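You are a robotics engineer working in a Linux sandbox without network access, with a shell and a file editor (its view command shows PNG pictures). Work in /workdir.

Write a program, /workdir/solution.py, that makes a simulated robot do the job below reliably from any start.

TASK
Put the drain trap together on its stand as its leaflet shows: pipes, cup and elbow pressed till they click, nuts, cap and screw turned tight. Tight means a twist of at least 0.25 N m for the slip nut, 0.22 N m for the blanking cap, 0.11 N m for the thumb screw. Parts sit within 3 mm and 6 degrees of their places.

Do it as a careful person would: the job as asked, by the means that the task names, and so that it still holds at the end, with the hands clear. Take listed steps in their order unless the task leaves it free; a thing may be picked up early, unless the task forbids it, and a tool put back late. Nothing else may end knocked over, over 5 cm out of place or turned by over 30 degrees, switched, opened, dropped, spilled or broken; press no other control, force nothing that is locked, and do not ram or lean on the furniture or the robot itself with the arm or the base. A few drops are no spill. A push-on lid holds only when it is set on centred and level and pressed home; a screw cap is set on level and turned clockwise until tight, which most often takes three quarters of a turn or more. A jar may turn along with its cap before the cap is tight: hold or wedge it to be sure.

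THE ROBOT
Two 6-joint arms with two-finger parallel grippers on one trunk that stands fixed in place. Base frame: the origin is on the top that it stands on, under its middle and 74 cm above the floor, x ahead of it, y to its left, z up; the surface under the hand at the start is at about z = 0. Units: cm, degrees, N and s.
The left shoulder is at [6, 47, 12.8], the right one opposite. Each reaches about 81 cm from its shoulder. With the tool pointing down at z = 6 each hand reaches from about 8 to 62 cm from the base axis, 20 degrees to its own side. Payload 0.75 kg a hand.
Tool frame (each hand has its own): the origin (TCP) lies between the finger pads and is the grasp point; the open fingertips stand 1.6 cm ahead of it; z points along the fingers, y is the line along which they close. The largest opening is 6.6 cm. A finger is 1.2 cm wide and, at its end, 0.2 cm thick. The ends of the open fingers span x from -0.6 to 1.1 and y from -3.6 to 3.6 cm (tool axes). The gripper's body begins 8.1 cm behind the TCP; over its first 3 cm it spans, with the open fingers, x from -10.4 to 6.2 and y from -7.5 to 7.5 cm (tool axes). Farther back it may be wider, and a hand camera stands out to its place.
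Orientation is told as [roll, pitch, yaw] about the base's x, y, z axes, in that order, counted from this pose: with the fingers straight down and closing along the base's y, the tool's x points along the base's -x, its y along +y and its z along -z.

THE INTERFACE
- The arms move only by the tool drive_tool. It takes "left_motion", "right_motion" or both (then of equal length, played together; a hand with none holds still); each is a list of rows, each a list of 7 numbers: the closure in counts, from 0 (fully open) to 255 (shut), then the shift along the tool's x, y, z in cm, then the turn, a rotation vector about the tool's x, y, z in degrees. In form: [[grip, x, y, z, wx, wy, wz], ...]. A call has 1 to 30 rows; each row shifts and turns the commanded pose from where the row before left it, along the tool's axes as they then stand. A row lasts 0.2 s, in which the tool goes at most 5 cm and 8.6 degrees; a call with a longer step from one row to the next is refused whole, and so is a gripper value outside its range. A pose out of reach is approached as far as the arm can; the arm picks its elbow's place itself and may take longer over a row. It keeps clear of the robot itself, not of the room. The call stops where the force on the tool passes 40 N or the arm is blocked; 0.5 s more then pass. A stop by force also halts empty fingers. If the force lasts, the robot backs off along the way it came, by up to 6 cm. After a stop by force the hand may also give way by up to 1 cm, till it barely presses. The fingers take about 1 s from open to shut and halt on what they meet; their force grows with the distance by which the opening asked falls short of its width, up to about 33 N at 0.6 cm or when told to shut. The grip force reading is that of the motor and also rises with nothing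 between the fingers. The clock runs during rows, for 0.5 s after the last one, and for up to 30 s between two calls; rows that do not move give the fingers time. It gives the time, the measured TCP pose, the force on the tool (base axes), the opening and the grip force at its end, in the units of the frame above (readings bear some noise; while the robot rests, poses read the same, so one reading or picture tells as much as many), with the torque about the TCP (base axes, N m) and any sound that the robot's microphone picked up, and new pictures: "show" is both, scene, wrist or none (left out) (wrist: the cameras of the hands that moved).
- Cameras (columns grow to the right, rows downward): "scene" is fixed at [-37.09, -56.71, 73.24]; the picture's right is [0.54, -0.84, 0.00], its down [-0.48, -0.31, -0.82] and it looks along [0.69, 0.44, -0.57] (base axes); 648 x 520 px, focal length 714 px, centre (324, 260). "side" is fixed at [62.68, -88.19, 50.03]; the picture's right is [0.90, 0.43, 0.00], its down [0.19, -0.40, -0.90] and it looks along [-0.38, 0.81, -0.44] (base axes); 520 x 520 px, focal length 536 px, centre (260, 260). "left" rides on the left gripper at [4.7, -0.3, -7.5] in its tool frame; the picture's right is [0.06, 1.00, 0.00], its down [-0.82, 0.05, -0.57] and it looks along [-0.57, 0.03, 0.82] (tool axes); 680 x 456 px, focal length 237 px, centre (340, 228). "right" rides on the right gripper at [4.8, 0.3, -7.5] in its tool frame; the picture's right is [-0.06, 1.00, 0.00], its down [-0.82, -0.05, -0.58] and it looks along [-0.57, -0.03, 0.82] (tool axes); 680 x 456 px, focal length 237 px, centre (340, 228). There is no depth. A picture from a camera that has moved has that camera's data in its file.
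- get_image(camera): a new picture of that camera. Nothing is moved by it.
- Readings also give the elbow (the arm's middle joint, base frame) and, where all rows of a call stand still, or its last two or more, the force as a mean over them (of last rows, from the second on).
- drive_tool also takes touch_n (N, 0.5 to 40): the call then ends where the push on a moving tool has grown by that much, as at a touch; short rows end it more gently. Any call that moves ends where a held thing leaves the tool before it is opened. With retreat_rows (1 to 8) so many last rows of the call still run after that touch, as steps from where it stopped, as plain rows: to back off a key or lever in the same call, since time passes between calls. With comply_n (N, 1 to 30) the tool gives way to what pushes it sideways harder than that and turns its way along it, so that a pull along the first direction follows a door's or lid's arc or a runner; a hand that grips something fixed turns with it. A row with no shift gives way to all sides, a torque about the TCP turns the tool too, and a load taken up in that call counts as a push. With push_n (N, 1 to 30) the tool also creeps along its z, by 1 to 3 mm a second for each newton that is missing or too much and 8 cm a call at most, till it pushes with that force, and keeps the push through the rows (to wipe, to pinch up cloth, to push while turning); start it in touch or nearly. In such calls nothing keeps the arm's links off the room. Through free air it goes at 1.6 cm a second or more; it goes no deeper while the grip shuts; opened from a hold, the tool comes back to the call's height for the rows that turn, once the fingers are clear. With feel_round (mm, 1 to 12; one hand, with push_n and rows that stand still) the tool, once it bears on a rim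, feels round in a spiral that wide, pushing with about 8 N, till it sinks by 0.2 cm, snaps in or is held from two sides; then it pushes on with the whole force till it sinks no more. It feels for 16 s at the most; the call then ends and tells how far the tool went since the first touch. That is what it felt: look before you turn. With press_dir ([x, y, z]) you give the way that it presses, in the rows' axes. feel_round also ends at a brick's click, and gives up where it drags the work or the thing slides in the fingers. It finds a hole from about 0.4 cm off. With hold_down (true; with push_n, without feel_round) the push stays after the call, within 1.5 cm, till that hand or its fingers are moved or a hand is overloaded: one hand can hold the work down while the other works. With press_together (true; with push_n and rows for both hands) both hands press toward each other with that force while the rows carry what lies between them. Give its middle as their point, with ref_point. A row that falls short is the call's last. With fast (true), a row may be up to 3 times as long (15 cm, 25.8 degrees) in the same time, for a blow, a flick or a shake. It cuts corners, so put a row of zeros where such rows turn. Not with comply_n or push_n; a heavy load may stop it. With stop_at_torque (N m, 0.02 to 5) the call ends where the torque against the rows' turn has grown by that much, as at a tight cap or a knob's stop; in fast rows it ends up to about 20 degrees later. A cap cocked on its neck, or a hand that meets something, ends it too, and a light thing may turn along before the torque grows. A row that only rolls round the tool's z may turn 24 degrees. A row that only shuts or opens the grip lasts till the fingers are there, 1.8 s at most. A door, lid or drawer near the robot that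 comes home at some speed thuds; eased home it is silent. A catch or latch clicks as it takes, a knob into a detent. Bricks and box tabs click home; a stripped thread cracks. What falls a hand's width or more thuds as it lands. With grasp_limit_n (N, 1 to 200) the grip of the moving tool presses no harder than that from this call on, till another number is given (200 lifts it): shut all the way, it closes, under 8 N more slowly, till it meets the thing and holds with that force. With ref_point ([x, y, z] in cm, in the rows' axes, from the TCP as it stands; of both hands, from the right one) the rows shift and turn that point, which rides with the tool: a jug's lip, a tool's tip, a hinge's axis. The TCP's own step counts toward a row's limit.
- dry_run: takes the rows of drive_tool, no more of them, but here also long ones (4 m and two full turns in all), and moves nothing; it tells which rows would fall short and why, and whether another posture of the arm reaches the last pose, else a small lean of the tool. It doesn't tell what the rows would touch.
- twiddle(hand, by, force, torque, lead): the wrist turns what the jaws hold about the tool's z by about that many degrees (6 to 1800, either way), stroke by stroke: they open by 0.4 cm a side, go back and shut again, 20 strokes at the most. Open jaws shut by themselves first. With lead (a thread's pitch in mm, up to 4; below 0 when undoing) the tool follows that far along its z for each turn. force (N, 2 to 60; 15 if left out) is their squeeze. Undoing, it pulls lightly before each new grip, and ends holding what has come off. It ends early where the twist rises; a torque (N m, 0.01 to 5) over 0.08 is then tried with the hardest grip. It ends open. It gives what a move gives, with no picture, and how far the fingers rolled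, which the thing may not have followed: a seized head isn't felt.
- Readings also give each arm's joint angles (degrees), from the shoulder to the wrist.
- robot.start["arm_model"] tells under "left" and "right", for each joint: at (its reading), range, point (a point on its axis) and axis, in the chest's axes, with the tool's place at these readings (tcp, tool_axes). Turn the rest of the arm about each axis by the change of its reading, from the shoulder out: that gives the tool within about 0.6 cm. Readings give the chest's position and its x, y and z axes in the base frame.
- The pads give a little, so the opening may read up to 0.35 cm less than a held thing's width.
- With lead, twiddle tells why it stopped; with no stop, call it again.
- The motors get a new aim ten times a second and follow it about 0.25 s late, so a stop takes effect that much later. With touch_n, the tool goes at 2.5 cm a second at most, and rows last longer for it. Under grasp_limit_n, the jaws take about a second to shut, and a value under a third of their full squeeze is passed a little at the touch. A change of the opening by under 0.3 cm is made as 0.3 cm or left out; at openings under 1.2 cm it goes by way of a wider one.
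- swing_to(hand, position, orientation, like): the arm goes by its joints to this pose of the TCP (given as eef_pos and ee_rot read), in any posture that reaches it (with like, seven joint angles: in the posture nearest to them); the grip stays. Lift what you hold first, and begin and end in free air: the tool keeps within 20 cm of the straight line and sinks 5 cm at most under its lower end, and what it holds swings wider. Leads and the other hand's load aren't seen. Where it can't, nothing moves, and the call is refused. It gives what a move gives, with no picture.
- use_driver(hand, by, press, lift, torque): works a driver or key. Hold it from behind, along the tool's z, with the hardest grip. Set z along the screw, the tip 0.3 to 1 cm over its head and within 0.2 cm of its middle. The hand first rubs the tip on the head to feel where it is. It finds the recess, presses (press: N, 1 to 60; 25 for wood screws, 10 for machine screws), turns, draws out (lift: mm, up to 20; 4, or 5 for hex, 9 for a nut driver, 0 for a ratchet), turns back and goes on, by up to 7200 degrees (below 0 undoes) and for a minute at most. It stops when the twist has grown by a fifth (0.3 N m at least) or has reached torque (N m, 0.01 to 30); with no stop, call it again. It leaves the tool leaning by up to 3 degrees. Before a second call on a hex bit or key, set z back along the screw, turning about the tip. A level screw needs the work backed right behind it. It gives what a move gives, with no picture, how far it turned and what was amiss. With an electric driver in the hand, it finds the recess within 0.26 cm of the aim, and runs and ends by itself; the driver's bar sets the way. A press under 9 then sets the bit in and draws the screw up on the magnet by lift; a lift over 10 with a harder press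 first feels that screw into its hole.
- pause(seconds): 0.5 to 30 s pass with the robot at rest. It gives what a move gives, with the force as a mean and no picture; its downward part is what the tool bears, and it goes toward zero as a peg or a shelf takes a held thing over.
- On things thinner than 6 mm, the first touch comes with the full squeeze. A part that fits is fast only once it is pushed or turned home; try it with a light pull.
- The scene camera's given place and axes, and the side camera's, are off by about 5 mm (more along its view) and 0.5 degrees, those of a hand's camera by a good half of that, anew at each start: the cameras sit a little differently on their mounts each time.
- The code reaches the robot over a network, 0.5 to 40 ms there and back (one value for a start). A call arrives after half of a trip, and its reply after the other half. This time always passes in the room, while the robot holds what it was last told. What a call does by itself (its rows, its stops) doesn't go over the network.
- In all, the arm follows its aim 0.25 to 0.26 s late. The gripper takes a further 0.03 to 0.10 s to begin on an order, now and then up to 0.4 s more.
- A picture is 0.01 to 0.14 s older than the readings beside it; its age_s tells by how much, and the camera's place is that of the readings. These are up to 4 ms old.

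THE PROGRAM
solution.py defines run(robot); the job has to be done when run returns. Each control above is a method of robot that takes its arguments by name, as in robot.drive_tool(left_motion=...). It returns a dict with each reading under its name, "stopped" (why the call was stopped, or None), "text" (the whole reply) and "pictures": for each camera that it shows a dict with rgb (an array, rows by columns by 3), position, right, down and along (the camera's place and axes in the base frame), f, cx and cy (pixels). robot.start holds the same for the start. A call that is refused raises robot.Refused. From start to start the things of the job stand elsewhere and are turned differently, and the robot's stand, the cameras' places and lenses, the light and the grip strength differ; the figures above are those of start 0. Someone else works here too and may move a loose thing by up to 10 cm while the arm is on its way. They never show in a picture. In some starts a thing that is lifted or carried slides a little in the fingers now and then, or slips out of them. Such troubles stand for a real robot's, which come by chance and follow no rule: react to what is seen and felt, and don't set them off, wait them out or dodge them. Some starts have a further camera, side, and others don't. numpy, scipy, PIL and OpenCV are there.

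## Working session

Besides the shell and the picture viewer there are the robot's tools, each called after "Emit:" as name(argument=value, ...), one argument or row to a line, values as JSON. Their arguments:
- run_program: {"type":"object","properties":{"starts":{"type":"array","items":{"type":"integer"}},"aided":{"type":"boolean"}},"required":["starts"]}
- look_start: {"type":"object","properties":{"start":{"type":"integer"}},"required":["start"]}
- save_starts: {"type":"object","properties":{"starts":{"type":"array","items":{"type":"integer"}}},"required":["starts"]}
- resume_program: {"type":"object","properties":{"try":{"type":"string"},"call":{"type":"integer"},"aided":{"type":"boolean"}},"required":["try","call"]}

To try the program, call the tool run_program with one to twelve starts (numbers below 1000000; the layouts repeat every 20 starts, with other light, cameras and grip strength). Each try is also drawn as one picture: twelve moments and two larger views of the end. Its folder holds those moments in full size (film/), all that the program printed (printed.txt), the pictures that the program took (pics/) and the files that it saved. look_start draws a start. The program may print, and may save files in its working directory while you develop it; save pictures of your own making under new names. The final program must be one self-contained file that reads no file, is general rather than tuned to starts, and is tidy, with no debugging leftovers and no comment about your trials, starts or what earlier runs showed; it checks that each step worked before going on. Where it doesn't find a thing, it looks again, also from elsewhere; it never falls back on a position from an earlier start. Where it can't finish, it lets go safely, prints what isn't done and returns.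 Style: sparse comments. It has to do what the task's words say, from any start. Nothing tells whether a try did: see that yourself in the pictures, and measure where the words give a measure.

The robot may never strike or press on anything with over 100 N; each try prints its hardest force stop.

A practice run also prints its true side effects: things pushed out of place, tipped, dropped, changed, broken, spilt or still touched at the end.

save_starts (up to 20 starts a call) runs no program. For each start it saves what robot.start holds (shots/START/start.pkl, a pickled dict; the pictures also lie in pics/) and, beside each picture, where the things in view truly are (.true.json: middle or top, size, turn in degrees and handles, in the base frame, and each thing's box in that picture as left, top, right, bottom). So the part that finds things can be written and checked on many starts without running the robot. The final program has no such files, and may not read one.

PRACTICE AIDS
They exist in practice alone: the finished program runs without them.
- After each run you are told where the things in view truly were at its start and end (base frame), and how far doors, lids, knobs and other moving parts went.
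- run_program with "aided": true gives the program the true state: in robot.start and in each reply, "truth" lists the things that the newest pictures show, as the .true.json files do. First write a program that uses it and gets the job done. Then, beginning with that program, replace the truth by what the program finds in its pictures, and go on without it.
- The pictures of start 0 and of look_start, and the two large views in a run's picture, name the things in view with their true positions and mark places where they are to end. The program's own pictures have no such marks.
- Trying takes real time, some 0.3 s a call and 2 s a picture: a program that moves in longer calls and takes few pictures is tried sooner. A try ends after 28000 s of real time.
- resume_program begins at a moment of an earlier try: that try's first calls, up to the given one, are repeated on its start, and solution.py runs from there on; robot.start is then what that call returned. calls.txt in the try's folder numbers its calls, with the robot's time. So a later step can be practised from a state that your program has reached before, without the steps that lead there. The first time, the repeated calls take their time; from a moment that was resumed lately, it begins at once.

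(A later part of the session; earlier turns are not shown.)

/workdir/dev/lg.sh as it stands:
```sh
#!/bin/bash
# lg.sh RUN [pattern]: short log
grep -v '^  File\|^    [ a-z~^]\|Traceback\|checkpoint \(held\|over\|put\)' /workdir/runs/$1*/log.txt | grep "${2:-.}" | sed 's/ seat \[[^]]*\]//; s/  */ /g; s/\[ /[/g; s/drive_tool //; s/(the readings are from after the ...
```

```bash
cd /workdir; cat src/f_parts.py src/g_arm.py
```

```text
# ---------------------------------------------------------------- the stand and the parts

BOARD_TOP = 0.9
INLET, OUTLET, BRANCH = np.array([0, 1.07, 10.95]), np.array([0, -7.46, 10.95]), np.array([0, 8.59, 9.48])
BOARD = Box((-8, -34, 0), (18, 34, BOARD_TOP), 1, 0.3)
PLATE = Box((-5, -12, BOARD_TOP), (5, 12, 1.88), 1, 0.5)
SOCKET = [(0, -3.6, 0), (2.08, -3.6, 0), (2.08, -2.0, 0), (2.17, -2.0, 0.3), (2.17, -0.14), (2.06, 0, 0.4), (1.8, 0, 0.4),
          (1.64, -0.15), (1.64, -2.0, 0.4), (0, -2.0)]
SPOUT = [(0, -2.8, 0), (1.28, -2.8, 0), (1.28, -1.3, 0), (1.37, -1.25, 0), (1.37, -0.3, 0.3), (1.26, 0), (0.66, 0, 0.5),
         (0.66, 0.12, 0), (0.55, 0.23, 0.5), (0, 0.23)]
BEND = [(0, (INLET[1] + OUTLET[1]) / 2 + 4.265 * math.cos(a), 8.3 - 4.265 * math.sin(a)) for a in np.linspace(0, math.pi, 5)]
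PIPEWORK = ([rod(a, b, 2.0) for a, b in zip(BEND, BEND[1:])] + [rod((0, 1, 5.6), (0, 9.4, 5.0), 1.2), rod((0, 8.6, 5), (0, 8.6, 7), 1.2),
            Box((-1.2, 7.2, 1.9), (1.2, 9.2, 4.2)), Box((-2.3, -4.6, 1.9), (2.3, -1.8, 3.6))])
MOUTHS = [Lathe(SOCKET, pose(INLET)), Lathe(SOCKET, pose(OUTLET)), Lathe(SPOUT, pose(BRANCH))]
HOLDER = Lathe([(0, 0.9, 0), (0.98, 0.9, 0.3), (0.98, 2.2, 0.5), (0, 2.2)], pose((13.55, 0.05, 0)))
PEGS = [shape for y, r, bar in ((28, 1.45, 2.2), (-28, 1.45, 2.2), (20, 1.72, 3.0), (-20, 0.5, 1.45))
        for shape in (rod((-3.5, y, 0.9), (-3.5, y, 2.1), r), Box((-4.1, y - bar, 0.9), (-2.9, y + bar, 1.8)))]
LEAFLETS = Box((0, -64, -3), (12, 64, 29.8), at=pose((25.1, 0, 0), turns(1, math.atan(0.5))))
BASKET = Box((-10.2, -71, 0), (21.4, -44, 8.5))
TABLE, WALL = Box((-60, -120, -9), (60, 120, 0)), Box((-60, 64, 0), (60, 90, 120))
MOUTH_SOLIDS = place(MOUTHS, np.eye(4))
STAND = place([PLATE], np.eye(4)) + MOUTH_SOLIDS
LANDMARKS = place([BOARD, HOLDER], np.eye(4)) + STAND
SCREENS = place(PIPEWORK, np.eye(4))
ROOM = place(PEGS + [TABLE, WALL, LEAFLETS, BASKET, Box((-5, -66, 8), (16, -49, 12))], np.eye(4))


PEGGED = [(name, pose((-3.5, y, z))) for name, y, z in (("branch washer", -20, 2.0), ("pipe seal", 28, 2.1), ("pipe seal", -28, 2.1), ("waste gasket", 20, 2.0))]
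UNSEEN = place([Box((-9, -46, 0), (27, 46, 6.5)), Box((-4, -12, 0), (4, 12, 13))], np.eye(4))


def ground(P):
    """The height of what bears a loose part, under points P."""
    x, y = P[..., 0], P[..., 1]
    z = np.where((np.abs(x - 5) < 13) & (np.abs(y) < 34), BOARD_TOP, 0)
    return np.maximum(np.where((np.abs(x) < 5) & (np.abs(y) < 12), 1.88, z), (x - 25.1) * 2)


class Part:
    """A part of the trap, with its frame at its middle and z up as it is fitted. Heights given here count from its foot.

    A hold is (height, width, depth of that spot in the fingers). The part is brought to its seat from the height
    lift above it, would catch on a rim at the height rim, and is let go at the height start."""

    def __init__(self, name, colour, kind, outline, holds, seat, lift, start=0.0, torque=0.0, squeeze=200):
        self.name, self.colour, self.kind, self.lift, self.start = name, colour, kind, lift, start
        self.torque, self.squeeze = torque, squeeze
        self.half = max(p[1] for p in outline) / 2
        self.radius = max(p[0] for p in outline)
        self.size = math.hypot(self.radius, self.half)
        self.shapes = [Lathe(outline, pose((0, 0, -self.half)))]
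        self.skin = self.shapes[0].skin(0.9)
        self.seat = pose(np.add(seat, (0, 0, self.half)))
        self.spins = np.arange(24) * 15 * DEG
        self.holds = [(pose((0, 0, height - self.half)), width, depth) for height, width, depth in holds]
        self.tilts, self.lean, self.sink = np.r_[-7, 7, np.arange(-165, 181, 15)] * DEG, 32 * DEG, 0.0
        self.T = self.in_hand = self.host = self.top = self.rim = None
        self.placed = self.clicked = self.done = self.slender = False
        self.leeway, self.tried = 0.6, []

    def finished(self):
        return self.done if self.kind in ("push", "thread") else self.placed

    def solids(self, T=None):
        return place(self.shapes, self.T if T is None else T)


def ring(inner, outer, thick):
    return [(inner, 0, 0.3), (outer, 0, 0.5), (outer, thick), (inner, thick)]


def pipe(length):
    return [(1.12, 0), (1.47, 0, 0.5), (1.6, 0.15, 0.5), (1.6, length - 1.2), (1.34, length - 1.2, 0.5), (1.34, length), (1.12, length)]


def make_seal(mouth, length):
    """A seal is too soft to be held across; it is pinched by its wall."""
    seal = Part("pipe seal", "blue", "ring", ring(1.66, 2.05, 0.6), [], mouth, length - 1.2, length - 1.85)
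    seal.holds = [(pose((0, y, 0.25)), 0.38, 1.56) for y in (-1.85, 1.85)]
    seal.tilts, seal.sink = np.array([-21, -14, -7, 0, 7, 14, 21]) * DEG, 0.45
    return seal


def make_gasket():
    gasket = Part("waste gasket", "black", "ring", ring(2.06, 2.87, 0.4), [], INLET + 9 * EZ, 1.5, 0.1, squeeze=12)
    gasket.holds = [(pose((0, y, 0.35)), 0.8, 1.56) for y in (-2.45, 2.45)]
    gasket.tilts, gasket.sink = np.arange(-12, 13, 6) * DEG, 0.55
    return gasket


def make_elbow():
    outline = [(0, 1.2), (1.4, 1.2, 0), (1.4, 0), (1.76, 0), (1.76, 2.05, 0.4), (1.76, 3.9, 0.5), (1.05, 4.6, 0.7), (0, 4.6)]
    elbow = Part("outlet elbow", "grey", "push", outline, [(3.0, 3.52, 0.6)], OUTLET + 3 * EZ, 2.2)
    spout = pose((0, 0, 2.9 - elbow.half), align(EZ, EX))
    elbow.shapes.append(Lathe([(0, 1, 0), (1.5, 1, 0), (1.5, 3.22), (1.25, 3.22), (1.25, 1.9, 0), (0, 1.9)], spout))
    elbow.skin = np.vstack([shape.skin(0.9) for shape in elbow.shapes])
    spots = [(elbow.holds[0][0], 3.52, 0.6, 180), (pose((0, 0, 0.7 - elbow.half)), 3.52, 0.6, 30), (spout @ pose((0, 0, 2.7)), 3.0, 0.6, 30),
             (pose((0, 0, 0.45 - elbow.half)), 3.52, 0.95, 30), (spout @ pose((0, 0, 2.9)), 3.0, 0.95, 30)]
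    elbow.holds = [(F @ pose(R=turns(2, a * DEG)), width, depth) for F, width, depth, step in spots for a in range(0, 360, step)]
    elbow.seat[:3, :3], elbow.spins = turns(2, -math.pi / 2), np.zeros(1)
    return elbow


def make_parts():
    nut = [(2.23, 0), (2.6, 0), (2.6, 1.97), (1.64, 1.97), (1.64, 1.7, 0.3), (2.23, 1.7, 0)]
    cap = [(0, 1.4), (1.42, 1.4, 0), (1.42, 0), (1.78, 0), (1.78, 1.75, 0.7), (1.65, 1.88, 0.5), (0, 1.88)]
    cup = [(0.34, 1.3, 0), (1.38, 1.3, 0), (1.38, 0), (1.79, 0), (1.79, 2.17, 0.3), (2.69, 2.17), (2.69, 4.0), (1.97, 4.0, 0.3), (2.0, 4.24, 0.5),
           (1.83, 4.24), (1.83, 2.7, 0.5), (0.34, 2.7)]
    flange = [(0.42, 0, 0.3), (1.68, 0), (1.68, 1.3, 0.3), (2.87, 1.3, 0.5), (2.87, 1.6), (1.53, 1.6), (1.53, 0.35, 0.3), (0.42, 0.35)]
    dome = [(0, 3.3), (1.14, 3.3, 0), (1.14, 0), (1.45, 0, 0.4), (1.45, 1.38), (1.45, 3.15, 0.4), (1.45, 3.58), (1.26, 3.8), (0, 3.8)]
    screw = [(0, 0), (0.28, 0), (0.28, 1.08, 0.3), (0.6, 1.08), (0.6, 2.5, 0.3), (0.85, 2.5), (0.85, 4.1), (0, 4.1)]
    stacks = ((INLET, 8.2), (OUTLET, 6.2))
    parts = [Part("branch washer", "red", "ring", ring(0.73, 1.27, 0.4), [(0.2, 2.54, 1.1), (0.2, 2.54, 1.42)], BRANCH, 1.5, squeeze=5),
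             Part("long pipe", "white", "push", pipe(8.2), [(z, 3.2, 0.6) for z in (6.0, 4.6, 3.0, 1.4)] + [(z, 3.2, 1.15) for z in (5.6, 1.6)], INLET - 2 * EZ, 3.0),
             Part("short pipe", "grey", "push", pipe(6.2), [(z, 3.2, 0.6) for z in (4.0, 2.7, 1.2)] + [(z, 3.2, 1.15) for z in (3.9, 1.2)], OUTLET - 2 * EZ, 3.0),
             Part("blanking cap", "black", "thread", cap, [(1.05, 3.5, 0.8), (1.3, 3.5, 1.1)], BRANCH - EZ, 2.6, 0.95, 0.22),
             *[make_seal(mouth, length) for mouth, length in stacks],
             *[Part("slip nut", "white", "thread", nut, [(1.1, 5.1, 0.8), (1.3, 5.1, 1.1)], mouth - 1.1 * EZ, length + 0.1, length - 4.5, 0.25) for mouth, length in stacks],
             Part("waste cup", "white", "push", cup, [(3.1, 5.34, 0.7), (1.0, 3.6, 0.7)], INLET + 5 * EZ, 2.2),
             make_elbow(),
             make_gasket(),
             Part("waste flange", "metal", "lay", flange, [(1.45, 5.7, 1.1), (0.5, 3.36, 0.9)], INLET + 8.1 * EZ, 2.5),
             Part("thumb screw", "brass", "thread", screw, [(3.4, 1.74, 0.9), (3.4, 1.74, 1.2), (1.8, 1.2, 1.25)], INLET + 7.35 * EZ, 2.1, 0.6, 0.11),
             Part("strainer dome", "metal", "lay", dome, [(2.8, 2.9, 0.7), (1.2, 2.9, 0.7), (2.6, 2.9, 1.15)], INLET + 8.4 * EZ, 4.0)]
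    for k, host in ((4, 1), (5, 2), (6, 1), (7, 2), (8, 1), (9, 2), (10, 8), (11, 8), (12, 11), (13, 11)):
        parts[k].host = parts[host]
    for k, top in ((1, (7.0, 3.7, True)), (2, (5.0, 3.7, True)), (8, (4.0, 4.3, False)), (9, (4.6, 0.6, False))):
        parts[k].top = top
    for k, rim in ((1, 2.0), (2, 2.0), (8, 1.2), (9, 1.2), (10, None), (11, 1.15), (12, 1.05), (13, 1.3)):
        parts[k].rim, parts[k].lean = rim, (7 if k == 12 else 17) * DEG
    parts[1].slender = parts[2].slender = parts[12].slender = True
    parts[6].leeway = parts[7].leeway = 0.9
    for part in parts:
        grid = np.random.default_rng(0).uniform(-part.size, part.size, (20000, 3))
        part.balance = grid[clearance(part.solids(np.eye(4)), grid[:, None]) < 0].mean(0) * ((1, 0, 1) if len(part.spins) == 1 else EZ)
    return parts


# ---------------------------------------------------------------- one arm

FRICTION = np.array([0.12, 0.92, 0.36, 0.2, 0.28, 0.2]) * DEG
SAG = np.array([0, -0.22, 0.03, 0, 0, 0]) * DEG
WANDER = np.r_[np.ones(3) * 0.05, np.ones(3) * 0.12 * DEG]
OPEN, REACH = 6.6, 59.8


def read_pose(reply, hand):
    roll, pitch, yaw = np.array(reply[hand + "_ee_rot"]) * DEG
    return pose(reply[hand + "_eef_pos"], turns(2, yaw) @ turns(1, pitch) @ turns(0, roll) @ DOWN)


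def counts(gap):
    return float(np.clip(255 * (1 - gap / OPEN), 0, 255))


class Arm:
    """Drives one arm in the stand's frame, and learns from its camera how its readings are off."""

    def __init__(self, robot, name, sounds):
        self.robot, self.name, self.side = robot, name, 1 if name == "left" else -1
        start = robot.start
        self.shoulder = np.round(np.add(start["chest position"], start["arm_model"][name]["point"][1]), 1)
        self.take(start)
        self.reset_aim()
        self.grip, self.opening, self.held, self.width, self.sounds = counts(self.gap), OPEN, None, 0.0, sounds
        self.given_mount = inv(self.read) @ View(start["pictures"][name]).T
        self.mount, self.mount_spread = self.given_mount, spread(0.25, 0.25)
        # joint zeros, the shoulder's place, and a lasting and a passing error of the tool
        self.state = np.r_[np.zeros(6), self.shoulder, np.zeros(12)]
        self.doubt = np.diag(np.r_[np.array([1.2, 1, 1, 2.5, 2.5, 2.5]) * DEG, 1.4, 1.4, 0.3, 0.1, 0.1, 0.1, np.ones(3) * 0.3 * DEG, WANDER] ** 2)
        self.seen_at, self.wood = self.read, None

    def take(self, reply):
        self.read = read_pose(reply, self.name)
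        self.q = solve(self.shoulder, self.read)
        self.gap, self.angles = reply[self.name + "_finger_gap"], list(reply[self.name + "_joint angles"])
        self.force = np.array(reply.get(self.name + "_mean force", reply[self.name + "_wrist_force"]))
        self.twist = float(-self.read[:3, 2] @ reply[self.name + "_torque"])

    def hold(self, part, in_hand):
        self.held, self.width, part.in_hand = part, self.gap, in_hand

    @property
    def joints(self):
        return self.q + self.state[:6]

    @property
    def tool(self):
        return self.forward(self.joints)

    def tip(self):
        d = self.state[9:15] + self.state[15:]
        return pose(d[:3], rot(d[3:]))

    def forward(self, joints):
        return chain(self.state[6:9], joints)[0] @ self.tip()

    def inverse(self, T):
        return solve(self.state[6:9], T @ inv(self.tip()))

    def room(self, joints):
        """How far the joints are from their limits; below zero they are out of reach."""
        q = joints - self.state[:6]
        return np.minimum(q - LIMITS[:, 0], LIMITS[:, 1] - q).min(-1)

    def within_reach(self, T):
        wrist = apply(T, (0, 0, -WRIST)) - self.state[6:9]
        return shifted(T, wrist * (min(1, REACH / norm(wrist)) - 1))

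    def leaned(self, T, point=(0, 0, 1)):
        """The pose T, leaning about a point of the tool as far as it takes to be within reach."""
        centre = apply(T, point)
        axis = unit(cross(apply(T, (0, 0, -WRIST)) - centre, self.state[6:9] - centre))
        for lean in np.arange(0, 30, 0.5) * DEG:
            L = twist(np.r_[0, 0, 0, axis * lean], centre) @ T
            if norm(apply(L, (0, 0, -WRIST)) - self.state[6:9]) < REACH:
                break
        return L

    def learn_mount(self, picture):
        view = View(picture, self.mount)
        view.gap = self.gap
        fit = search([view], finger_edges, np.eye(4), self.mount_spread)
        if fit.score > 0.45:
            self.mount, self.mount_spread = inv(fit.T) @ self.mount, fit.C + spread(0.02, 0.03)

    def look(self, landmarks, blockers, picture=None):
        """A picture whose camera pose is fitted to the landmarks; view.sure is the quality of that fit."""
        picture = picture or self.robot.get_image(camera=self.name)["pictures"][self.name]
        self.read = View(picture).T @ inv(self.given_mount)
        self.q = solve(self.shoulder, self.read)
        way, turn = apart(self.read, self.seen_at)
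        self.seen_at, keep = self.read, math.exp(-way / 10 - turn / 0.5)
        fade = np.r_[np.ones(15), np.ones(6) * keep]
        fade_in = np.r_[np.ones(6) * 0.03 * DEG, np.zeros(9), WANDER] ** 2 * (1.1 - keep * keep)
        self.state, self.doubt = self.state * fade, self.doubt * np.outer(fade, fade) + np.diag(fade_in)
        tool = self.tool
        view, centre = hand_view(picture, self.mount, tool, self.gap), pose(tool[:3, 3])
        axes = np.kron(np.eye(2), tool[:3, :3])
        F = np.hstack([jacobian(self.state[6:9], self.joints), np.eye(6)[:, :3], axes, axes])
        C = F @ self.doubt @ F.T
        rough = np.trace(C[3:, 3:]) > (1.2 * DEG) ** 2

        def edges_of(_, T):
            return view.edges(place_all(landmarks, T @ inv(centre)), place_all(blockers, T @ inv(centre)) + near, 4.0)

        near = place(self.held.shapes, tool @ self.held.in_hand) if self.held else []
        fit = search([view], edges_of, centre, C + spread(0.05, 0.2), 8000 if rough else 600, 6 if rough else 2)
        view.picture, view.sure = picture, fit.score if fit.count > 25 else 0.0
        if view.sure > (0.42 if rough else 0.3):
            before = np.linalg.inv(C + spread(0.05, 0.2))
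            d = untwist(inv(fit.T @ inv(centre)), tool[:3, 3])
            gained = np.linalg.inv(fit.C) - before
            mix = self.doubt @ F.T @ np.linalg.inv(np.eye(6) + gained @ C)
            self.state = self.state + mix @ np.linalg.solve(fit.C, d)
            self.doubt = self.doubt - mix @ gained @ F @ self.doubt
            for _ in range(2):
                rest = untwist(twist(F @ mix @ np.linalg.solve(fit.C, d), tool[:3, 3]) @ tool @ inv(self.tool), tool[:3, 3])
                self.state = self.state + self.doubt @ F.T @ np.linalg.solve(F @ self.doubt @ F.T, rest)
            view.T = self.tool @ self.mount
        return view

    def loosen(self, times=1):
        """Allows for the stand's having been pushed or turned a little."""
        B = np.zeros((len(self.state), 3))
        B[6, 0] = B[7, 1] = 0.12
        B[[0, 6, 7], 2] = np.array([1, -self.state[7], self.state[6]]) * 0.3 * DEG
        self.doubt = self.doubt + times ** 2 * B @ B.T

    def send(self, rows, **options):
        reply = self.robot.drive_tool(**{self.name + "_motion": [[float(v) for v in row] for row in rows]}, **options)
        self.take(reply)
        self.sounds += re.findall(r"snap|pop|thud|crack", " ".join(re.findall(r"heard: (.*)", reply["text"])))
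        if reply["stopped"] or "push_n" in options or "comply_n" in options:
            self.reset_aim()
        if self.held and ("left the tool" in reply["text"] or self.gap < 0.4 * self.width):
            part, self.held = self.held, None
            part.T = part.T if part.placed else None
            raise Trouble("the %s has slipped out of the fingers" % part.name)
        return reply

    def reset_aim(self):
        self.aim, self.slack, self.adrift = self.q.copy(), SAG.copy(), True

    def fix_aim(self):
        """After a stop the commanded pose is known only roughly; a swing to it makes it exact again."""
        if self.adrift:
            T = chain(self.shoulder, self.aim)[0]
            R = T[:3, :3] @ DOWN
            angles = math.atan2(R[2, 1], R[2, 2]), -math.asin(R[2, 0]), math.atan2(R[1, 0], R[0, 0])
            try:
                reply = self.robot.swing_to(hand=self.name, position=T[:3, 3].tolist(), orientation=[a / DEG for a in angles], like=self.angles)
            except self.robot.Refused:
                return
            self.take(reply)
            self.slack, self.adrift = SAG.copy(), bool(reply["stopped"])

    def rows(self, aims):
        rows = []
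        poses = chain(self.shoulder, np.vstack([self.aim, aims]))[0]
        for A, B in zip(poses, poses[1:]):
            step = inv(A) @ B
            d = np.r_[step[:3, 3], rotvec(step[:3, :3]) / DEG]
            n = int(max(norm(d[:3]) / 4.9, norm(d[3:]) / 8.5)) + 1
            rows += [[self.grip, *(rot(-i / n * d[3:] * DEG) @ d[:3] / n), *(d[3:] / n)] for i in range(n)]
        self.aim = aims[-1]
        return rows

    def follow(self, path, rest=0, touching=False, **options):
        """Drives through joint angles, a row each, leading every joint by its friction."""
        path = np.asarray(path) - self.state[:6]
        lead, aims, was = self.aim - self.q - self.slack, [], self.q
        for step, q in zip(np.diff(path, axis=0, prepend=[was]), path):
            lead = np.clip(lead + step * FRICTION / (0.06 * DEG), -FRICTION, FRICTION)
            aims.append(q + self.slack + lead)
        rows = self.rows(np.array(aims)) + [[self.grip] + [0] * 6] * rest
        for i in range(0, len(rows), 30):
            reply = self.send(rows[i:i + 30], **options)
            if reply["stopped"]:
                return reply
        if touching:
            return reply
        lag = self.aim - self.q - self.slack
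        moved = ((self.q - was) * lead > 0) & (np.abs(self.q - was) > 0.15 * DEG) & (np.abs(lead) > 0.9 * FRICTION)
        amiss = lag - np.where(moved, lead, np.clip(lag, -FRICTION, FRICTION))
        self.slack = self.slack + np.clip(np.where(np.abs(amiss) > FRICTION, 0.8, 0.45) * amiss, -1.5 * DEG, 1.5 * DEG)
        return reply

    def line(self, T, step=1.5):
        """Joint angles along the straight way to T, eased in and out."""
        now = self.tool
        way, turn = apart(now, T)
        n = int(max(way / step, turn / (5 * DEG))) + 2
        d = untwist(T @ inv(now), now[:3, 3])
        return self.inverse(np.array([twist(d * s, now[:3, 3]) @ now for s in eased(n)]))

    def glide(self, T, step=1.5, **options):
        path = self.line(T, step)
        if self.room(path).min() < -4 * DEG:
            raise Trouble("out of reach")
        return self.follow(path, **options)

    def settle(self, T, within=0.1, point=(0, 0, 0), scale=(1, 1, 1), tries=4):
        """Glides till a point of the tool is near its place."""
        for _ in range(tries):
            off = norm((apply(T, point) - apply(self.tool, point)) * scale)
            if off < within and apart(T, self.tool)[1] < 1.2 * DEG:
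                break
            self.glide(T, rest=1)
        return norm((apply(T, point) - apply(self.tool, point)) * scale)

    def roll(self, degrees, step, **options):
        count = math.ceil(abs(degrees) / step)
        for n in [25] * (count // 25) + [count % 25]:
            self.aim = self.aim + [0, 0, 0, 0, 0, degrees * DEG * n / count]
            reply = self.send([[self.grip, 0, 0, 0, 0, 0, degrees / count]] * n + [[self.grip] + [0] * 6] * 2, **options)
            if reply["stopped"]:
                break
        return reply

    def relax(self):
        self.send(self.rows((self.q + self.slack)[None]))

    def fingers(self, gap, limit=200):
        self.grip = counts(gap)
        return self.send([[self.grip] + [0] * 6] * 2, grasp_limit_n=limit)


def eased(n):
    s = np.arange(1, n + 1) / n
    return s - 0.7 * np.sin(2 * math.pi * s) / (2 * math.pi)
```

```bash
cd /workdir; cat src/h_cell.py src/k_handle.py
```

```text
# ---------------------------------------------------------------- both arms in the room

LINK = [Lathe([(0, -4), (r, -3), (r, n + 3), (0, n + 4)]) for r, n in ((3.8, 30.6), (3.6, 30.0))]


class Cell:
    """The arms, the parts and what is known of their places."""

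    def __init__(self, robot):
        self.robot, self.parts = robot, make_parts()
        self.sounds, self.landmarks, self.host = [], LANDMARKS, None
        self.arms = [Arm(robot, hand, self.sounds) for hand in HANDS]
        self.rng = np.random.default_rng(1)
        self.fixed = LANDMARKS + SCREENS + ROOM

    def other(self, arm):
        return self.arms[arm is self.arms[0]]

    def find_stand(self):
        pegged = [solid for name, T in PEGGED for solid in next(part for part in self.parts if part.name == name).solids(T)]
        pictures = self.robot.start["pictures"]
        for attempt in range(4):
            views = [View(pictures[name]) for name in (("scene",), ("scene", "side"), HANDS, ("scene",))[attempt] if name in pictures]
            wide = 1 + attempt // 2
            fit = max((search(views, lambda view, T: view.edges(place_all(LANDMARKS + pegged, T), (), 6.0),
                              pose((31 + x, y, 0), turns(2, yaw * DEG)), spread((2.5, 2.5, 0.4), (0.4, 0.4, 2)), 2500, 1)
                       for x in range(-9 * wide, 9 * wide + 1, 6) for y in range(-12 * wide, 12 * wide + 1, 6)
                       for yaw in ((0,) if attempt < 3 else (-12, -6, 6, 12))), key=lambda fit: fit.score)
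            if fit.score > 0.45:
                break
            pictures = {name: self.robot.get_image(camera=name)["pictures"][name] for name in pictures}
        else:
            raise Trouble("the trap's stand is not in view")
        yaw = math.atan2(fit.T[1, 0], fit.T[0, 0])
        base = inv(pose(fit.T[:3, 3] * [1, 1, 0], turns(2, yaw)))
        feet = [rod(arm.shoulder * [1, 1, 0], arm.shoulder * [1, 1, 0.2], 11) for arm in self.arms]
        self.fixed = self.fixed + place([rod((0, 0, 0), (0, 0, 12), 7), rod((0, 0, 6), (-22, 0, 60), 4)] + feet, base)
        for arm in self.arms:
            arm.state[0], arm.state[6:9] = -yaw, apply(base, arm.shoulder)
            arm.learn_mount(pictures[arm.name])
            self.look(arm, pictures[arm.name])

    def arm_solids(self, arm, joints=None):
        joints = arm.joints if joints is None else joints
        _, elbow, wrist, _ = chain(arm.state[6:9], joints)
        tool = arm.forward(joints)
        links = [(link, pose(a, align(EZ, b - a))) for link, a, b in zip(LINK, (arm.state[6:9], elbow), (elbow, wrist))]
        return links + hand_solids(tool, arm.gap) + (arm.held.solids(tool @ arm.held.in_hand) if arm.held else [])

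    def part_solids(self, but=()):
        held = [arm.held for arm in self.arms]
        return [solid for part in self.parts if part.T is not None and part not in but and part not in held for solid in part.solids()]

    def obstacles(self, arm=None, but=()):
        return self.fixed + self.part_solids(but) + (self.arm_solids(self.other(arm)) if arm else [])

    def free(self, arm, joints, solids, gap=None, loaded=True):
        """The clearance of the arm, and of what it holds, for each set of joint angles."""
        centres, radii = hand_balls(max(arm.gap, OPEN * (1 - arm.grip / 255)) if gap is None else gap)
        if arm.held and loaded:
            skin = apply(arm.held.in_hand, arm.held.skin)
            centres, radii = np.vstack([centres, skin]), np.r_[radii, np.full(len(skin), 0.1)]
        T, elbow, wrist, _ = chain(arm.state[6:9], joints)
        s = np.linspace(0.17, 1, 6)[:, None]
        links = np.concatenate([wrist[:, None] + s * (elbow - wrist)[:, None], elbow[:, None] + s[:3] * (arm.state[6:9] - elbow)[:, None]], 1)
        return clearance(solids, np.concatenate([spread_over(T @ arm.tip(), centres), links], 1), np.r_[radii, np.full(9, 5.0)])

    def look(self, arm, picture=None):
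        known = [part for part in self.parts if part.done or (part.placed and part is self.host)]
        others = self.arm_solids(self.other(arm))
        scene = self.landmarks + [solid for part in known for solid in part.solids()], SCREENS + self.part_solids(known) + others
        view = arm.look(*scene, picture)
        if 0 < view.sure < 0.35:
            before = arm.state, arm.doubt
            arm.loosen(5)
            again = arm.look(*scene, view.picture)
            if again.sure > max(view.sure + 0.12, 0.42):
                note("relocked", view.sure, again.sure, arm.state[6:9] - before[0][6:9])
                view = again
            else:
                arm.state, arm.doubt = before
        view.arm, view.hidden_by, view.wood = arm, others, arm.wood
        return view

    def route(self, arm, goal, solids, margin=1.5):
        """Joint angles to go by, so that the arm gets to the goal clear of everything."""
        start = arm.joints
        ends = [(arm.forward(j), min(margin, float(self.free(arm, j[None], solids)[0]) - 0.15)) for j in (start, goal)]

        def passable(a, b):
            joints = np.linspace(a, b, int(np.abs((b - a) * [55, 55, 50, 25, 25, 12]).sum() / 2.0) + 3)
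            T = arm.forward(joints)
            need = margin
            for end, least in ends:
                way = np.linalg.norm(T[:, :3, 3] - end[:3, 3], axis=1) + 5 * np.linalg.norm(T[:, :3, :3] - end[:3, :3], axis=(1, 2))
                need = np.minimum(need, least + 0.2 * np.maximum(way - 1, 0))
            return all((self.free(arm, joints[k], solids) >= need[k]).all() for k in (slice(2, None, 5), slice(None)) if len(joints[k]))

        if passable(start, goal):
            return [goal]
        before, after = [(start, [])], [(goal, [goal])]
        for k in range(70):
            for tree, rival in ((before, after), (after, before)):
                if k < 5:
                    node, way = tree[0] if k < 2 else tree[-1]
                    via = arm.inverse(arm.within_reach(shifted(arm.forward(tree[0][0]), (4, 9, 15, 22, 30)[k] * EZ)))
                else:
                    node, way = tree[self.rng.integers(len(tree))]
                    via = node + self.rng.uniform(0, 0.7, 6) * (rival[-1][0] - node) + self.rng.normal(size=6) * [0.15, 0.15, 0.2, 0.3, 0.3, 0.4]
                if arm.room(via) < 0 or via[4] < 0.2 or not passable(node, via):
                    continue
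                way = way + [via] if tree is before else [via] + way
                tree.append((via, way))
                for far, rest in sorted(rival, key=lambda entry: norm(entry[0] - via))[:6]:
                    if passable(via, far):
                        path = [start] + (way + rest if tree is before else rest + way)
                        for i in range(len(path) - 2, 0, -1):
                            if passable(path[i - 1], path[i + 1]):
                                del path[i]
                        return path[1:]
        raise Trouble("no free way for the %s arm" % arm.name)

    def travel(self, arm, T, but=(), more=()):
        arm.fix_aim()
        goal = arm.inverse(T)
        if arm.room(goal) < -3 * DEG:
            raise Trouble("out of reach")
        path, was = [], arm.joints
        for via in self.route(arm, goal, self.obstacles(arm, but) + list(more)):
            poses = arm.forward(np.linspace(was, via, 9))
            way, turn = np.sum([apart(A, B) for A, B in zip(poses, poses[1:])], 0)
            path += list(was + eased(int(max(way / 2.8, turn / (5.5 * DEG))) + 2)[:, None] * (via - was))
            was = via
        reply = arm.follow(path, rest=1)
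        if reply["stopped"]:
            raise Trouble("the %s arm was stopped on its way: %s" % (arm.name, reply["stopped"]))

    def sight(self, point, distance, ahead=(12, 42), unlike=(), more=(), arms=None):
        """A picture of a point from about that distance, by the empty hand that gets the best view of it."""
        count, best = 900, (np.inf,)
        solids, screens = self.obstacles() + list(more), LANDMARKS + SCREENS + self.part_solids([p for p in self.parts if not p.done])
        for arm in arms or [arm for arm in self.arms if not arm.held]:
            a, b, tilt, forward = (self.rng.uniform(*span, count) * DEG for span in ((-180, 180), (-180, 180), (0, 40), ahead))
            tools = np.tile(np.eye(4), (count, 1, 1))
            tools[:, :3, :3] = R = turns(2, a) @ turns(1, tilt) @ turns(2, b) @ DOWN
            rays = R[:, :, 2] * np.cos(forward)[:, None] - R[:, :, 0] * np.sin(forward)[:, None]
            far = distance * (1 + self.rng.uniform(0, 1, count) ** 2)
            tools[:, :3, 3] = point - far[:, None] * rays - R @ arm.mount[:3, 3]
            joints = arm.inverse(tools)
            room = np.minimum(arm.room(joints), joints[:, 4] - 0.3)
            cost = (3 * np.log(far / distance) + 3 * (np.arccos(-rays[:, 2]) - 0.5) ** 2 + np.exp(-np.maximum(room, 0) / (8 * DEG))
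                    + 0.35 * np.linalg.norm((joints - arm.joints) * [2, 2, 2, 1, 1, 0.6], axis=1))
            for view in unlike:
                cost += np.exp((rays @ unit(point - view.eye) - 1) / 0.1)
            cost[(room < 2 * DEG) | (tools[:, 2, 3] < 6)] = np.inf
            spots = point + np.array([(0, 0, 0), (2, 2, 0), (2, -2, 0), (-2, 2, 0), (-2, -2, 0)]) * distance / 15
            for k in np.argsort(cost):
                if cost[k] < best[0] and self.free(arm, joints[k:k + 1], solids, OPEN)[0] > 1.7:
                    eye = point - far[k] * rays[k]
                    value = cost[k] + 0.7 * (cast(screens, eye, spots - eye) < 0.8).sum()
                    if value < best[0]:
                        best = value, arm, tools[k]
        if len(best) == 1:
            raise Trouble("no hand gets a view")
        _, arm, T = best
        if not self.other(arm).held:
            self.park(self.other(arm), more)
        arm.grip = 0
        self.travel(arm, T, more=more)
        return self.look(arm)

    def park(self, arm, more=()):
        T = pose(arm.state[6:9] + [25, -arm.side * 9, 13], turns(2, -arm.side * 0.5) @ DOWN)
        if apart(arm.tool, T)[0] > 3:
            self.travel(arm, T, more=more)


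# ---------------------------------------------------------------- taking, passing and carrying parts

class Handler(Finder):
    def watch(self, arm, part, doubt):
        """Looks for a part that is not in this hand, near where it should be."""
        view = self.prepare(self.look(arm))
        blockers = SCREENS + STAND + self.part_solids([part]) + hand_solids(self.other(arm).tool, self.other(arm).gap)
        fit = search([view], edges_for(part.shapes, blockers), part.T, doubt, 1200, 3)
        fit.view = view
        note("watch", arm.name, part.name, view, fit, untwist(fit.T @ inv(part.T), part.T[:3, 3]))
        return fit

    def confirm(self, part, fit):
        """Makes sure that a loose part still lies as it did."""
        view, scene = fit.view, LANDMARKS + SCREENS + ROOM + self.part_solids([part])
        merit = evidence(part, fit, view, scene)
        rival = locate(part, [view], guesses(part, view, fit.T[:2, 3])[:8], scene)
        note("confirm", merit, rival.merit if rival else 0)
        if rival and rival.merit > max(1.25 * merit + 3, 5) and not alike(part, rival.T, fit.T, 3):
            part.T = rival.T
        elif merit < 1 or fit.score < 0.2:
            part.T = None
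        elif not alike(part, fit.T, part.T, 5):
            part.T = fit.T
        else:
            return
        raise Trouble("the %s does not lie as it did" % part.name)

    def grab(self, arm, part, G, width, opening):
        """Comes to the part along the fingers, watching it, and closes on it."""
        passed, arm.opening, arm.grip = self.other(arm).held is part, opening, counts(opening)
        ready = arm.leaned(part.T @ G @ pose((0, 0, -5.5)))
        self.travel(arm, ready)
        arm.settle(ready, 0.3, tries=2)
        first = spread(0.4, 5) if passed else spread((0.2, 0.2, 0.35), 2) if part.placed else spread((0.5, 0.5, 0.2), 5)
        for back, doubt in ((2.4, first), (0, spread(0.15, 2))):
            fit = self.watch(arm, part, doubt)
            if not passed and not part.placed:
                self.confirm(part, fit)
            if fit.score > 0.2:
                part.T = pose(fit.T[:3, 3]) if part.placed else fit.T
            elif back:
                raise Trouble("the %s is not to be seen" % part.name)
            arm.glide(arm.leaned(part.T @ G @ pose((0, 0, -back))), 1.0, rest=1)
            if back:
                arm.settle(arm.leaned(part.T @ G @ pose((0, 0, -back))), 0.3, tries=2)
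        off = apart(arm.tool, part.T @ G)[0]
        if off < 0.8:
            off = arm.settle(arm.leaned(part.T @ G), 0.13, tries=3)
        if off > 0.5:
            raise Trouble("the hand is held off the " + part.name)
        tip = apply(part.T @ G, 1.56 * EZ)
        sink = part.sink or 0.2 * (part.kind == "ring" and not passed and tip[2] - ground(tip) < 0.25)
        if sink:
            arm.glide(shifted(part.T @ G, -sink * EZ), 0.3, rest=2, touching=True)
            arm.relax()
        T = inv(arm.tool) @ part.T
        reply = arm.fingers(0, part.squeeze)
        note("grab", off, arm.gap, width, reply)
        if abs(arm.gap - width + 0.1) > min(0.6, 0.5 * width):
            raise Trouble("the fingers missed the " + part.name)
        T[:3, :3] = align(T[:3, 2], T[:3, 2] * [1, 0, 1]) @ T[:3, :3] if abs(G[2, 1]) < 0.01 else T[:3, :3]
        T[1, 3] = inv(G)[1, 3]
        arm.hold(part, T)

    def check_hold(self, arm, trusting=False):
        """Measures how the part lies in the fingers, or with trusting only looks for a plain slide. Gives the picture."""
        part, view = arm.held, self.look(arm)
        T, R, scene = arm.tool @ part.in_hand, arm.tool[:3, :3], SCREENS + STAND + self.part_solids()
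        edges_of, ring = edges_for(part.shapes, scene), part.kind == "ring"
        fit = search([view], edges_of, T, spread((0.2, 0.06, 0.2), (0.4, 1, 0.4) if ring else (1.5, 4, 1.5), R) * (0.04 if trusting else 1), 800, 3)
        slid = search([view], edges_of, T, spread((0.3, 0.1, 0.3), (3, 8, 3), R) if ring else spread((0.6, 0.1, 0.6), (4, 14, 4), R), 3000, 4)
        note("hold", arm.name, part.name, view, fit, untwist(inv(arm.tool) @ fit.T @ inv(part.in_hand), part.in_hand[:3, 3]), "wide", slid.score)
        if slid.score > fit.score + (0.13 if trusting else 0.08) and slid.count > 0.7 * fit.count:
            fit = slid
            note("slid", untwist(inv(arm.tool) @ fit.T @ inv(part.in_hand), part.in_hand[:3, 3]))
        elif trusting and fit.score > 0.25:
            return view
        if fit.score < 0.35 and not ring:
            starts = [twist(np.r_[-back * R[:, 2], turn * DEG * R[:, 1]], apply(arm.tool, 0.9 * EZ)) @ T for turn in range(-40, 41, 20) for back in (0, 1.2)]
            fits = [fit] + [search([view], edges_of, start, spread((0.4, 0.1, 0.4), (3, 8, 3), R), 800, 2) for start in starts]
            merits = [evidence(part, other, view, scene) + 2 * (other is fit) for other in fits]
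            fit = fits[int(np.argmax(merits))]
            note("swung", np.array(merits), fit, untwist(inv(arm.tool) @ fit.T @ inv(part.in_hand), part.in_hand[:3, 3]))
        if fit.score > 0.25:
            part.in_hand = inv(arm.tool) @ fit.T
        return view

    def pick(self, grips, arms):
        part = grips.part
        part.T, self.landmarks, self.host = upright_spin(part, part.T), LANDMARKS, None
        arm, G, width, opening = grips.pick(arms, part.tried)
        part.tried.append((arm, part.T @ G))
        self.park(self.other(arm))
        arm.loosen()
        self.grab(arm, part, G, width, opening)
        arm.glide(arm.within_reach(shifted(arm.tool, 4.5 * EZ)), 1.0, rest=1)
        self.check_hold(arm)
        part.tried.pop()
        return arm

    def hand_over(self, grips, giver):
        part, taker = grips.part, self.other(giver)
        T, G, width = grips.exchange(giver)
        self.travel(giver, T)
        self.check_hold(giver)
        part.T = giver.tool @ part.in_hand
        self.grab(taker, part, G, width, min(width + SPREAD_OPEN, OPEN))
        giver.held = None
        self.let_go(giver, part, 1.2, 7)
        self.check_hold(taker)
        self.park(giver)
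        return taker

    def let_go(self, arm, part, wider, back):
        """Opens the fingers and draws them back, at least till they are clear of the part."""
        arm.held, arm.opening = None, min(arm.gap + wider, OPEN)
        arm.fingers(arm.opening)
        tips = (apply(inv(arm.tool) @ part.T, part.skin) if part.T is not None else np.zeros((1, 3)))[:, 2].min()
        arm.glide(arm.leaned(arm.tool @ pose((0, 0, -min(max(back, 2.6 - tips), 9)))), 1.0, rest=1)

    def lay_down(self, grips, arm, taker=None):
        """Sets the held part down on a free spot, which the taker is to reach."""
        part, self.landmarks, self.host = arm.held, LANDMARKS, None
        self.park(self.other(arm))
        for _ in range(3):
            (T, rest), before = grips.free_spot(arm, taker), part.in_hand
            self.travel(arm, arm.leaned(shifted(T, 3 * EZ)))
            self.check_hold(arm)
            if alike(part, before, part.in_hand, 2):
                break
        arm.glide(T, 0.5, rest=2)
        part.T = rest
        self.let_go(arm, part, 1.2, 5.5)
        part.T = self.watch(arm, part, spread((0.4, 0.4, 0.1), 4)).T

    def fetch(self, grips):
        """Takes the part up, into a hand that can bring it to its seat. Gives that arm and the part's pose there."""
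        part = grips.part
        arm = next((arm for arm in self.arms if arm.held is part), None) or self.pick(grips, self.arms)
        for count in range(6):
            held, other = inv(part.in_hand), self.other(arm)
            cost = grips.seat_costs(arm, held[None], np.array([arm.gap + 0.1]))[0]
            passing = np.inf if part.sink else (grips.meeting(held, arm.gap + 0.15).min(1) + grips.outlook[other]).min()
            relay = grips.relay if (arm.tool @ part.in_hand)[2, 2] > 0.5 or np.isinf(passing) else np.inf
            note("options", cost.min(), passing, relay)
            if cost.min() < min(passing, relay) + 0.3 + 0.5 * count ** 2:
                return arm, part.seat @ grips.spun[np.argmin(cost)]
            if passing < relay:
                arm = self.hand_over(grips, arm)
            else:
                self.lay_down(grips, arm, grips.fitter)
                arm = self.pick(grips, [grips.fitter])
        raise Trouble("no grip brings the %s to its place" % part.name)

    def withdraw(self, arm):
        """After a mishap: takes the hand clear of what it is near."""
        arm.relax()
        if arm.held and arm.held.placed:
            arm.held = None
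        if not arm.held:
            arm.fingers(max(arm.opening, arm.gap))
        for way in ((arm.held.lift + 1) * EZ,) if arm.held else (-4 * arm.tool[:3, 2], 3 * EZ):
            near = self.free(arm, arm.joints[None], self.obstacles(arm) + (UNSEEN if any(part.T is None for part in self.parts) else []))[0] < 1.2
            goal = arm.leaned(shifted(arm.tool, way))
            if near and arm.room(arm.inverse(goal)) > -3 * DEG:
                arm.glide(goal, 0.8, rest=1)
```

```bash
cd /workdir; ls runs/034_start7 runs/034_start7/film | head -40; dev/lg.sh 034_start7 'TRUE\|heard\|stroke\|started\|TROUBLE\|pressed\|step done\|snug' 170 | tail -70
```

```text
runs/034_start7:
calls.txt
film
film.png
log.txt
moves.pkl
pics
printed.txt
solution.py
views.pkl

runs/034_start7/film:
00_0s.png
01_38s.png
02_87s.png
03_123s.png
04_185s.png
05_264s.png
06_374s.png
07_527s.png
08_731s.png
09_855s.png
10_1002s.png
11_1150s.png
#391 TRUE turning thumb screw [0.1 1.1 20.7] tilt 0 yaw 34.00 believed [-0.05 1.17 20.51] tilt 0
#397 stroke 255.08 0.30 [0.44 1.1 -0.65] 0.02
#397 snug []
#401 TRUE turning thumb screw [0.1 1.1 20.7] tilt 0 yaw 141.00 believed [-0. 1.17 20.41] tilt 0
#408 stroke 254.88 0.13 [-0.5 -0.97 0.16] 0.01
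#408 snug []
#412 TRUE turning thumb screw [0.1 1.1 20.7] tilt 0 yaw -114.00 believed [-0.01 1.18 20.46] tilt 0
#418 stroke 254.89 0.22 [-1.62 -3.88 -4.26] 0.01
#418 snug []
#422 TRUE turning thumb screw [0.1 1.1 20.7] tilt 0 yaw -10.00 believed [-0.01 1.24 20.42] tilt 0
#428 stroke 254.85 0.04 [1.47 1. 0.07] 0.02
#428 snug []
#432 TRUE turning thumb screw [0.1 1.1 20.7] tilt 0 yaw 96.00 believed [-0.02 1.19 20.36] tilt 0
#439 stroke 254.80 0.09 [-2.28 -5.23 -4.78] 0.02
#439 snug []
#443 TRUE turning thumb screw [0. 1.2 20.7] tilt 0 yaw -160.00 believed [-0.01 1.22 20.38] tilt 0
#449 stroke 254.80 0.05 [3.26 4.22 1.33] 0.02
#449 snug []
#453 TRUE turning thumb screw [0.1 1.1 20.7] tilt 0 yaw -54.00 believed [-0.02 1.25 20.35] tilt 0
#459 stroke 254.86 0.31 [-3.79 -6.93 -5.58] 0.03
#459 snug []
#463 TRUE turning thumb screw [0. 1.1 20.7] tilt 0 yaw 52.00 believed [0.03 1.21 20.41] tilt 0
#471 stroke 254.89 0.31 [0.1 0.27 -3.1 ] 0.05
#471 snug []
#475 TRUE turning thumb screw [0. 1.1 20.7] tilt 0 yaw 158.00 believed [-0.01 1.21 20.42] tilt 0
#484 TRUE tight thumb screw [0. 1.1 20.7] tilt 0 yaw 150.00 believed [-0.06 1.28 20.45] tilt 2
#484 TRUE TROUBLE the thumb screw does not come down tight thumb screw [0. 1.1 20.7] tilt 0 yaw 150.00 believed [-0.06 1.28 20.45] tilt 2
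 #500 t886 {'push_n': 28}: heard: pop
#500 pressed 28 {} 22.12 [4.81 8.97 17.74]
#503 TRUE step waste cup [0.1 1.3 18.3] tilt 1 yaw -168.00 believed [0. 1.07 18.07] tilt 0
== step done waste cup at t 890 cpu 62
#516 pressed 28 {} 22.10 [4.81 7.18 22.41]
#519 TRUE step waste cup [0.1 1.2 18.2] tilt 0 yaw -168.00 believed [0. 1.07 18.07] tilt 0
== step done waste cup at t 907 cpu 62
#533 stroke 254.99 0.73 [3.01 4.59 4.19] 0.03
#533 snug []
#537 TRUE turning thumb screw [0. 1.2 20.8] tilt 0 yaw -104.00 believed [0.1 1.22 20.79] tilt 0
#545 stroke 254.99 0.69 [-0.39 -0.58 -3.23] -0.00
#545 snug []
#549 TRUE turning thumb screw [0.1 1.2 20.8] tilt 0 yaw 1.00 believed [0.23 1.27 20.93] tilt 0
#556 stroke 255.02 0.61 [0.02 0.3 -2.11] 0.00
#556 snug []
#560 TRUE turning thumb screw [0.1 1.2 20.8] tilt 0 yaw 105.00 believed [0.02 1.2 20.53] tilt 0
#567 stroke 254.78 0.31 [0.16 -0.14 -1.23] 0.01
#567 snug []
#571 TRUE turning thumb screw [0.1 1.2 20.7] tilt 0 yaw -150.00 believed [-0.03 1.26 20.51] tilt 0
#579 stroke 254.80 0.31 [-2.57 -4.17 -4.86] -0.01
#579 snug []
#583 TRUE turning thumb screw [0. 1.2 20.7] tilt 0 yaw -44.00 believed [0.01 1.25 20.54] tilt 0
#589 stroke 254.65 0.63 [-4.55 -7.25 -6.78] 0.03
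#589 snug []
#593 TRUE turning thumb screw [0.1 1.2 20.7] tilt 0 yaw 60.00 believed [0.15 1.28 20.83] tilt 0
#598 stroke 254.69 0.60 [3.79 6.41 1.97] -0.03
#598 snug []
#602 TRUE turning thumb screw [0.1 1.2 20.7] tilt 0 yaw 166.00 believed [0.15 1.26 20.73] tilt 0
#608 stroke 254.76 0.52 [1.85 2.77 -0.98] 0.02
#608 snug []
#612 TRUE turning thumb screw [0.1 1.2 20.7] tilt 0 yaw -90.00 believed [0.16 1.25 20.73] tilt 0
#619 stroke 254.68 0.57 [3.11 6.63 1.71] -0.02
#619 snug []
#623 TRUE turning thumb screw [0.1 1.2 20.7] tilt 0 yaw 15.00 believed [0.16 1.29 20.7 ] tilt 0
#630 stroke 254.42 0.39 [1.74 4.78 3.06] 0.02
#630 snug []
#634 TRUE turning thumb screw [0.1 1.2 20.7] tilt 0 yaw 124.00 believed [-0.06 1.17 20.47] tilt 0
#641 stroke 254.75 0.22 [0.51 0.6 -0.82] -0.00
#641 snug []
#645 TRUE turning thumb screw [0.1 1.3 20.7] tilt 0 yaw -129.00 believed [0.04 1.2 20.41] tilt 0
#653 stroke 254.63 0.24 [-2.71 -4.63 -4.84] -0.01
#653 snug []
#657 TRUE turning thumb screw [0.1 1.3 20.6] tilt 0 yaw -25.00 believed [-0.02 1.27 20.45] tilt 0
```

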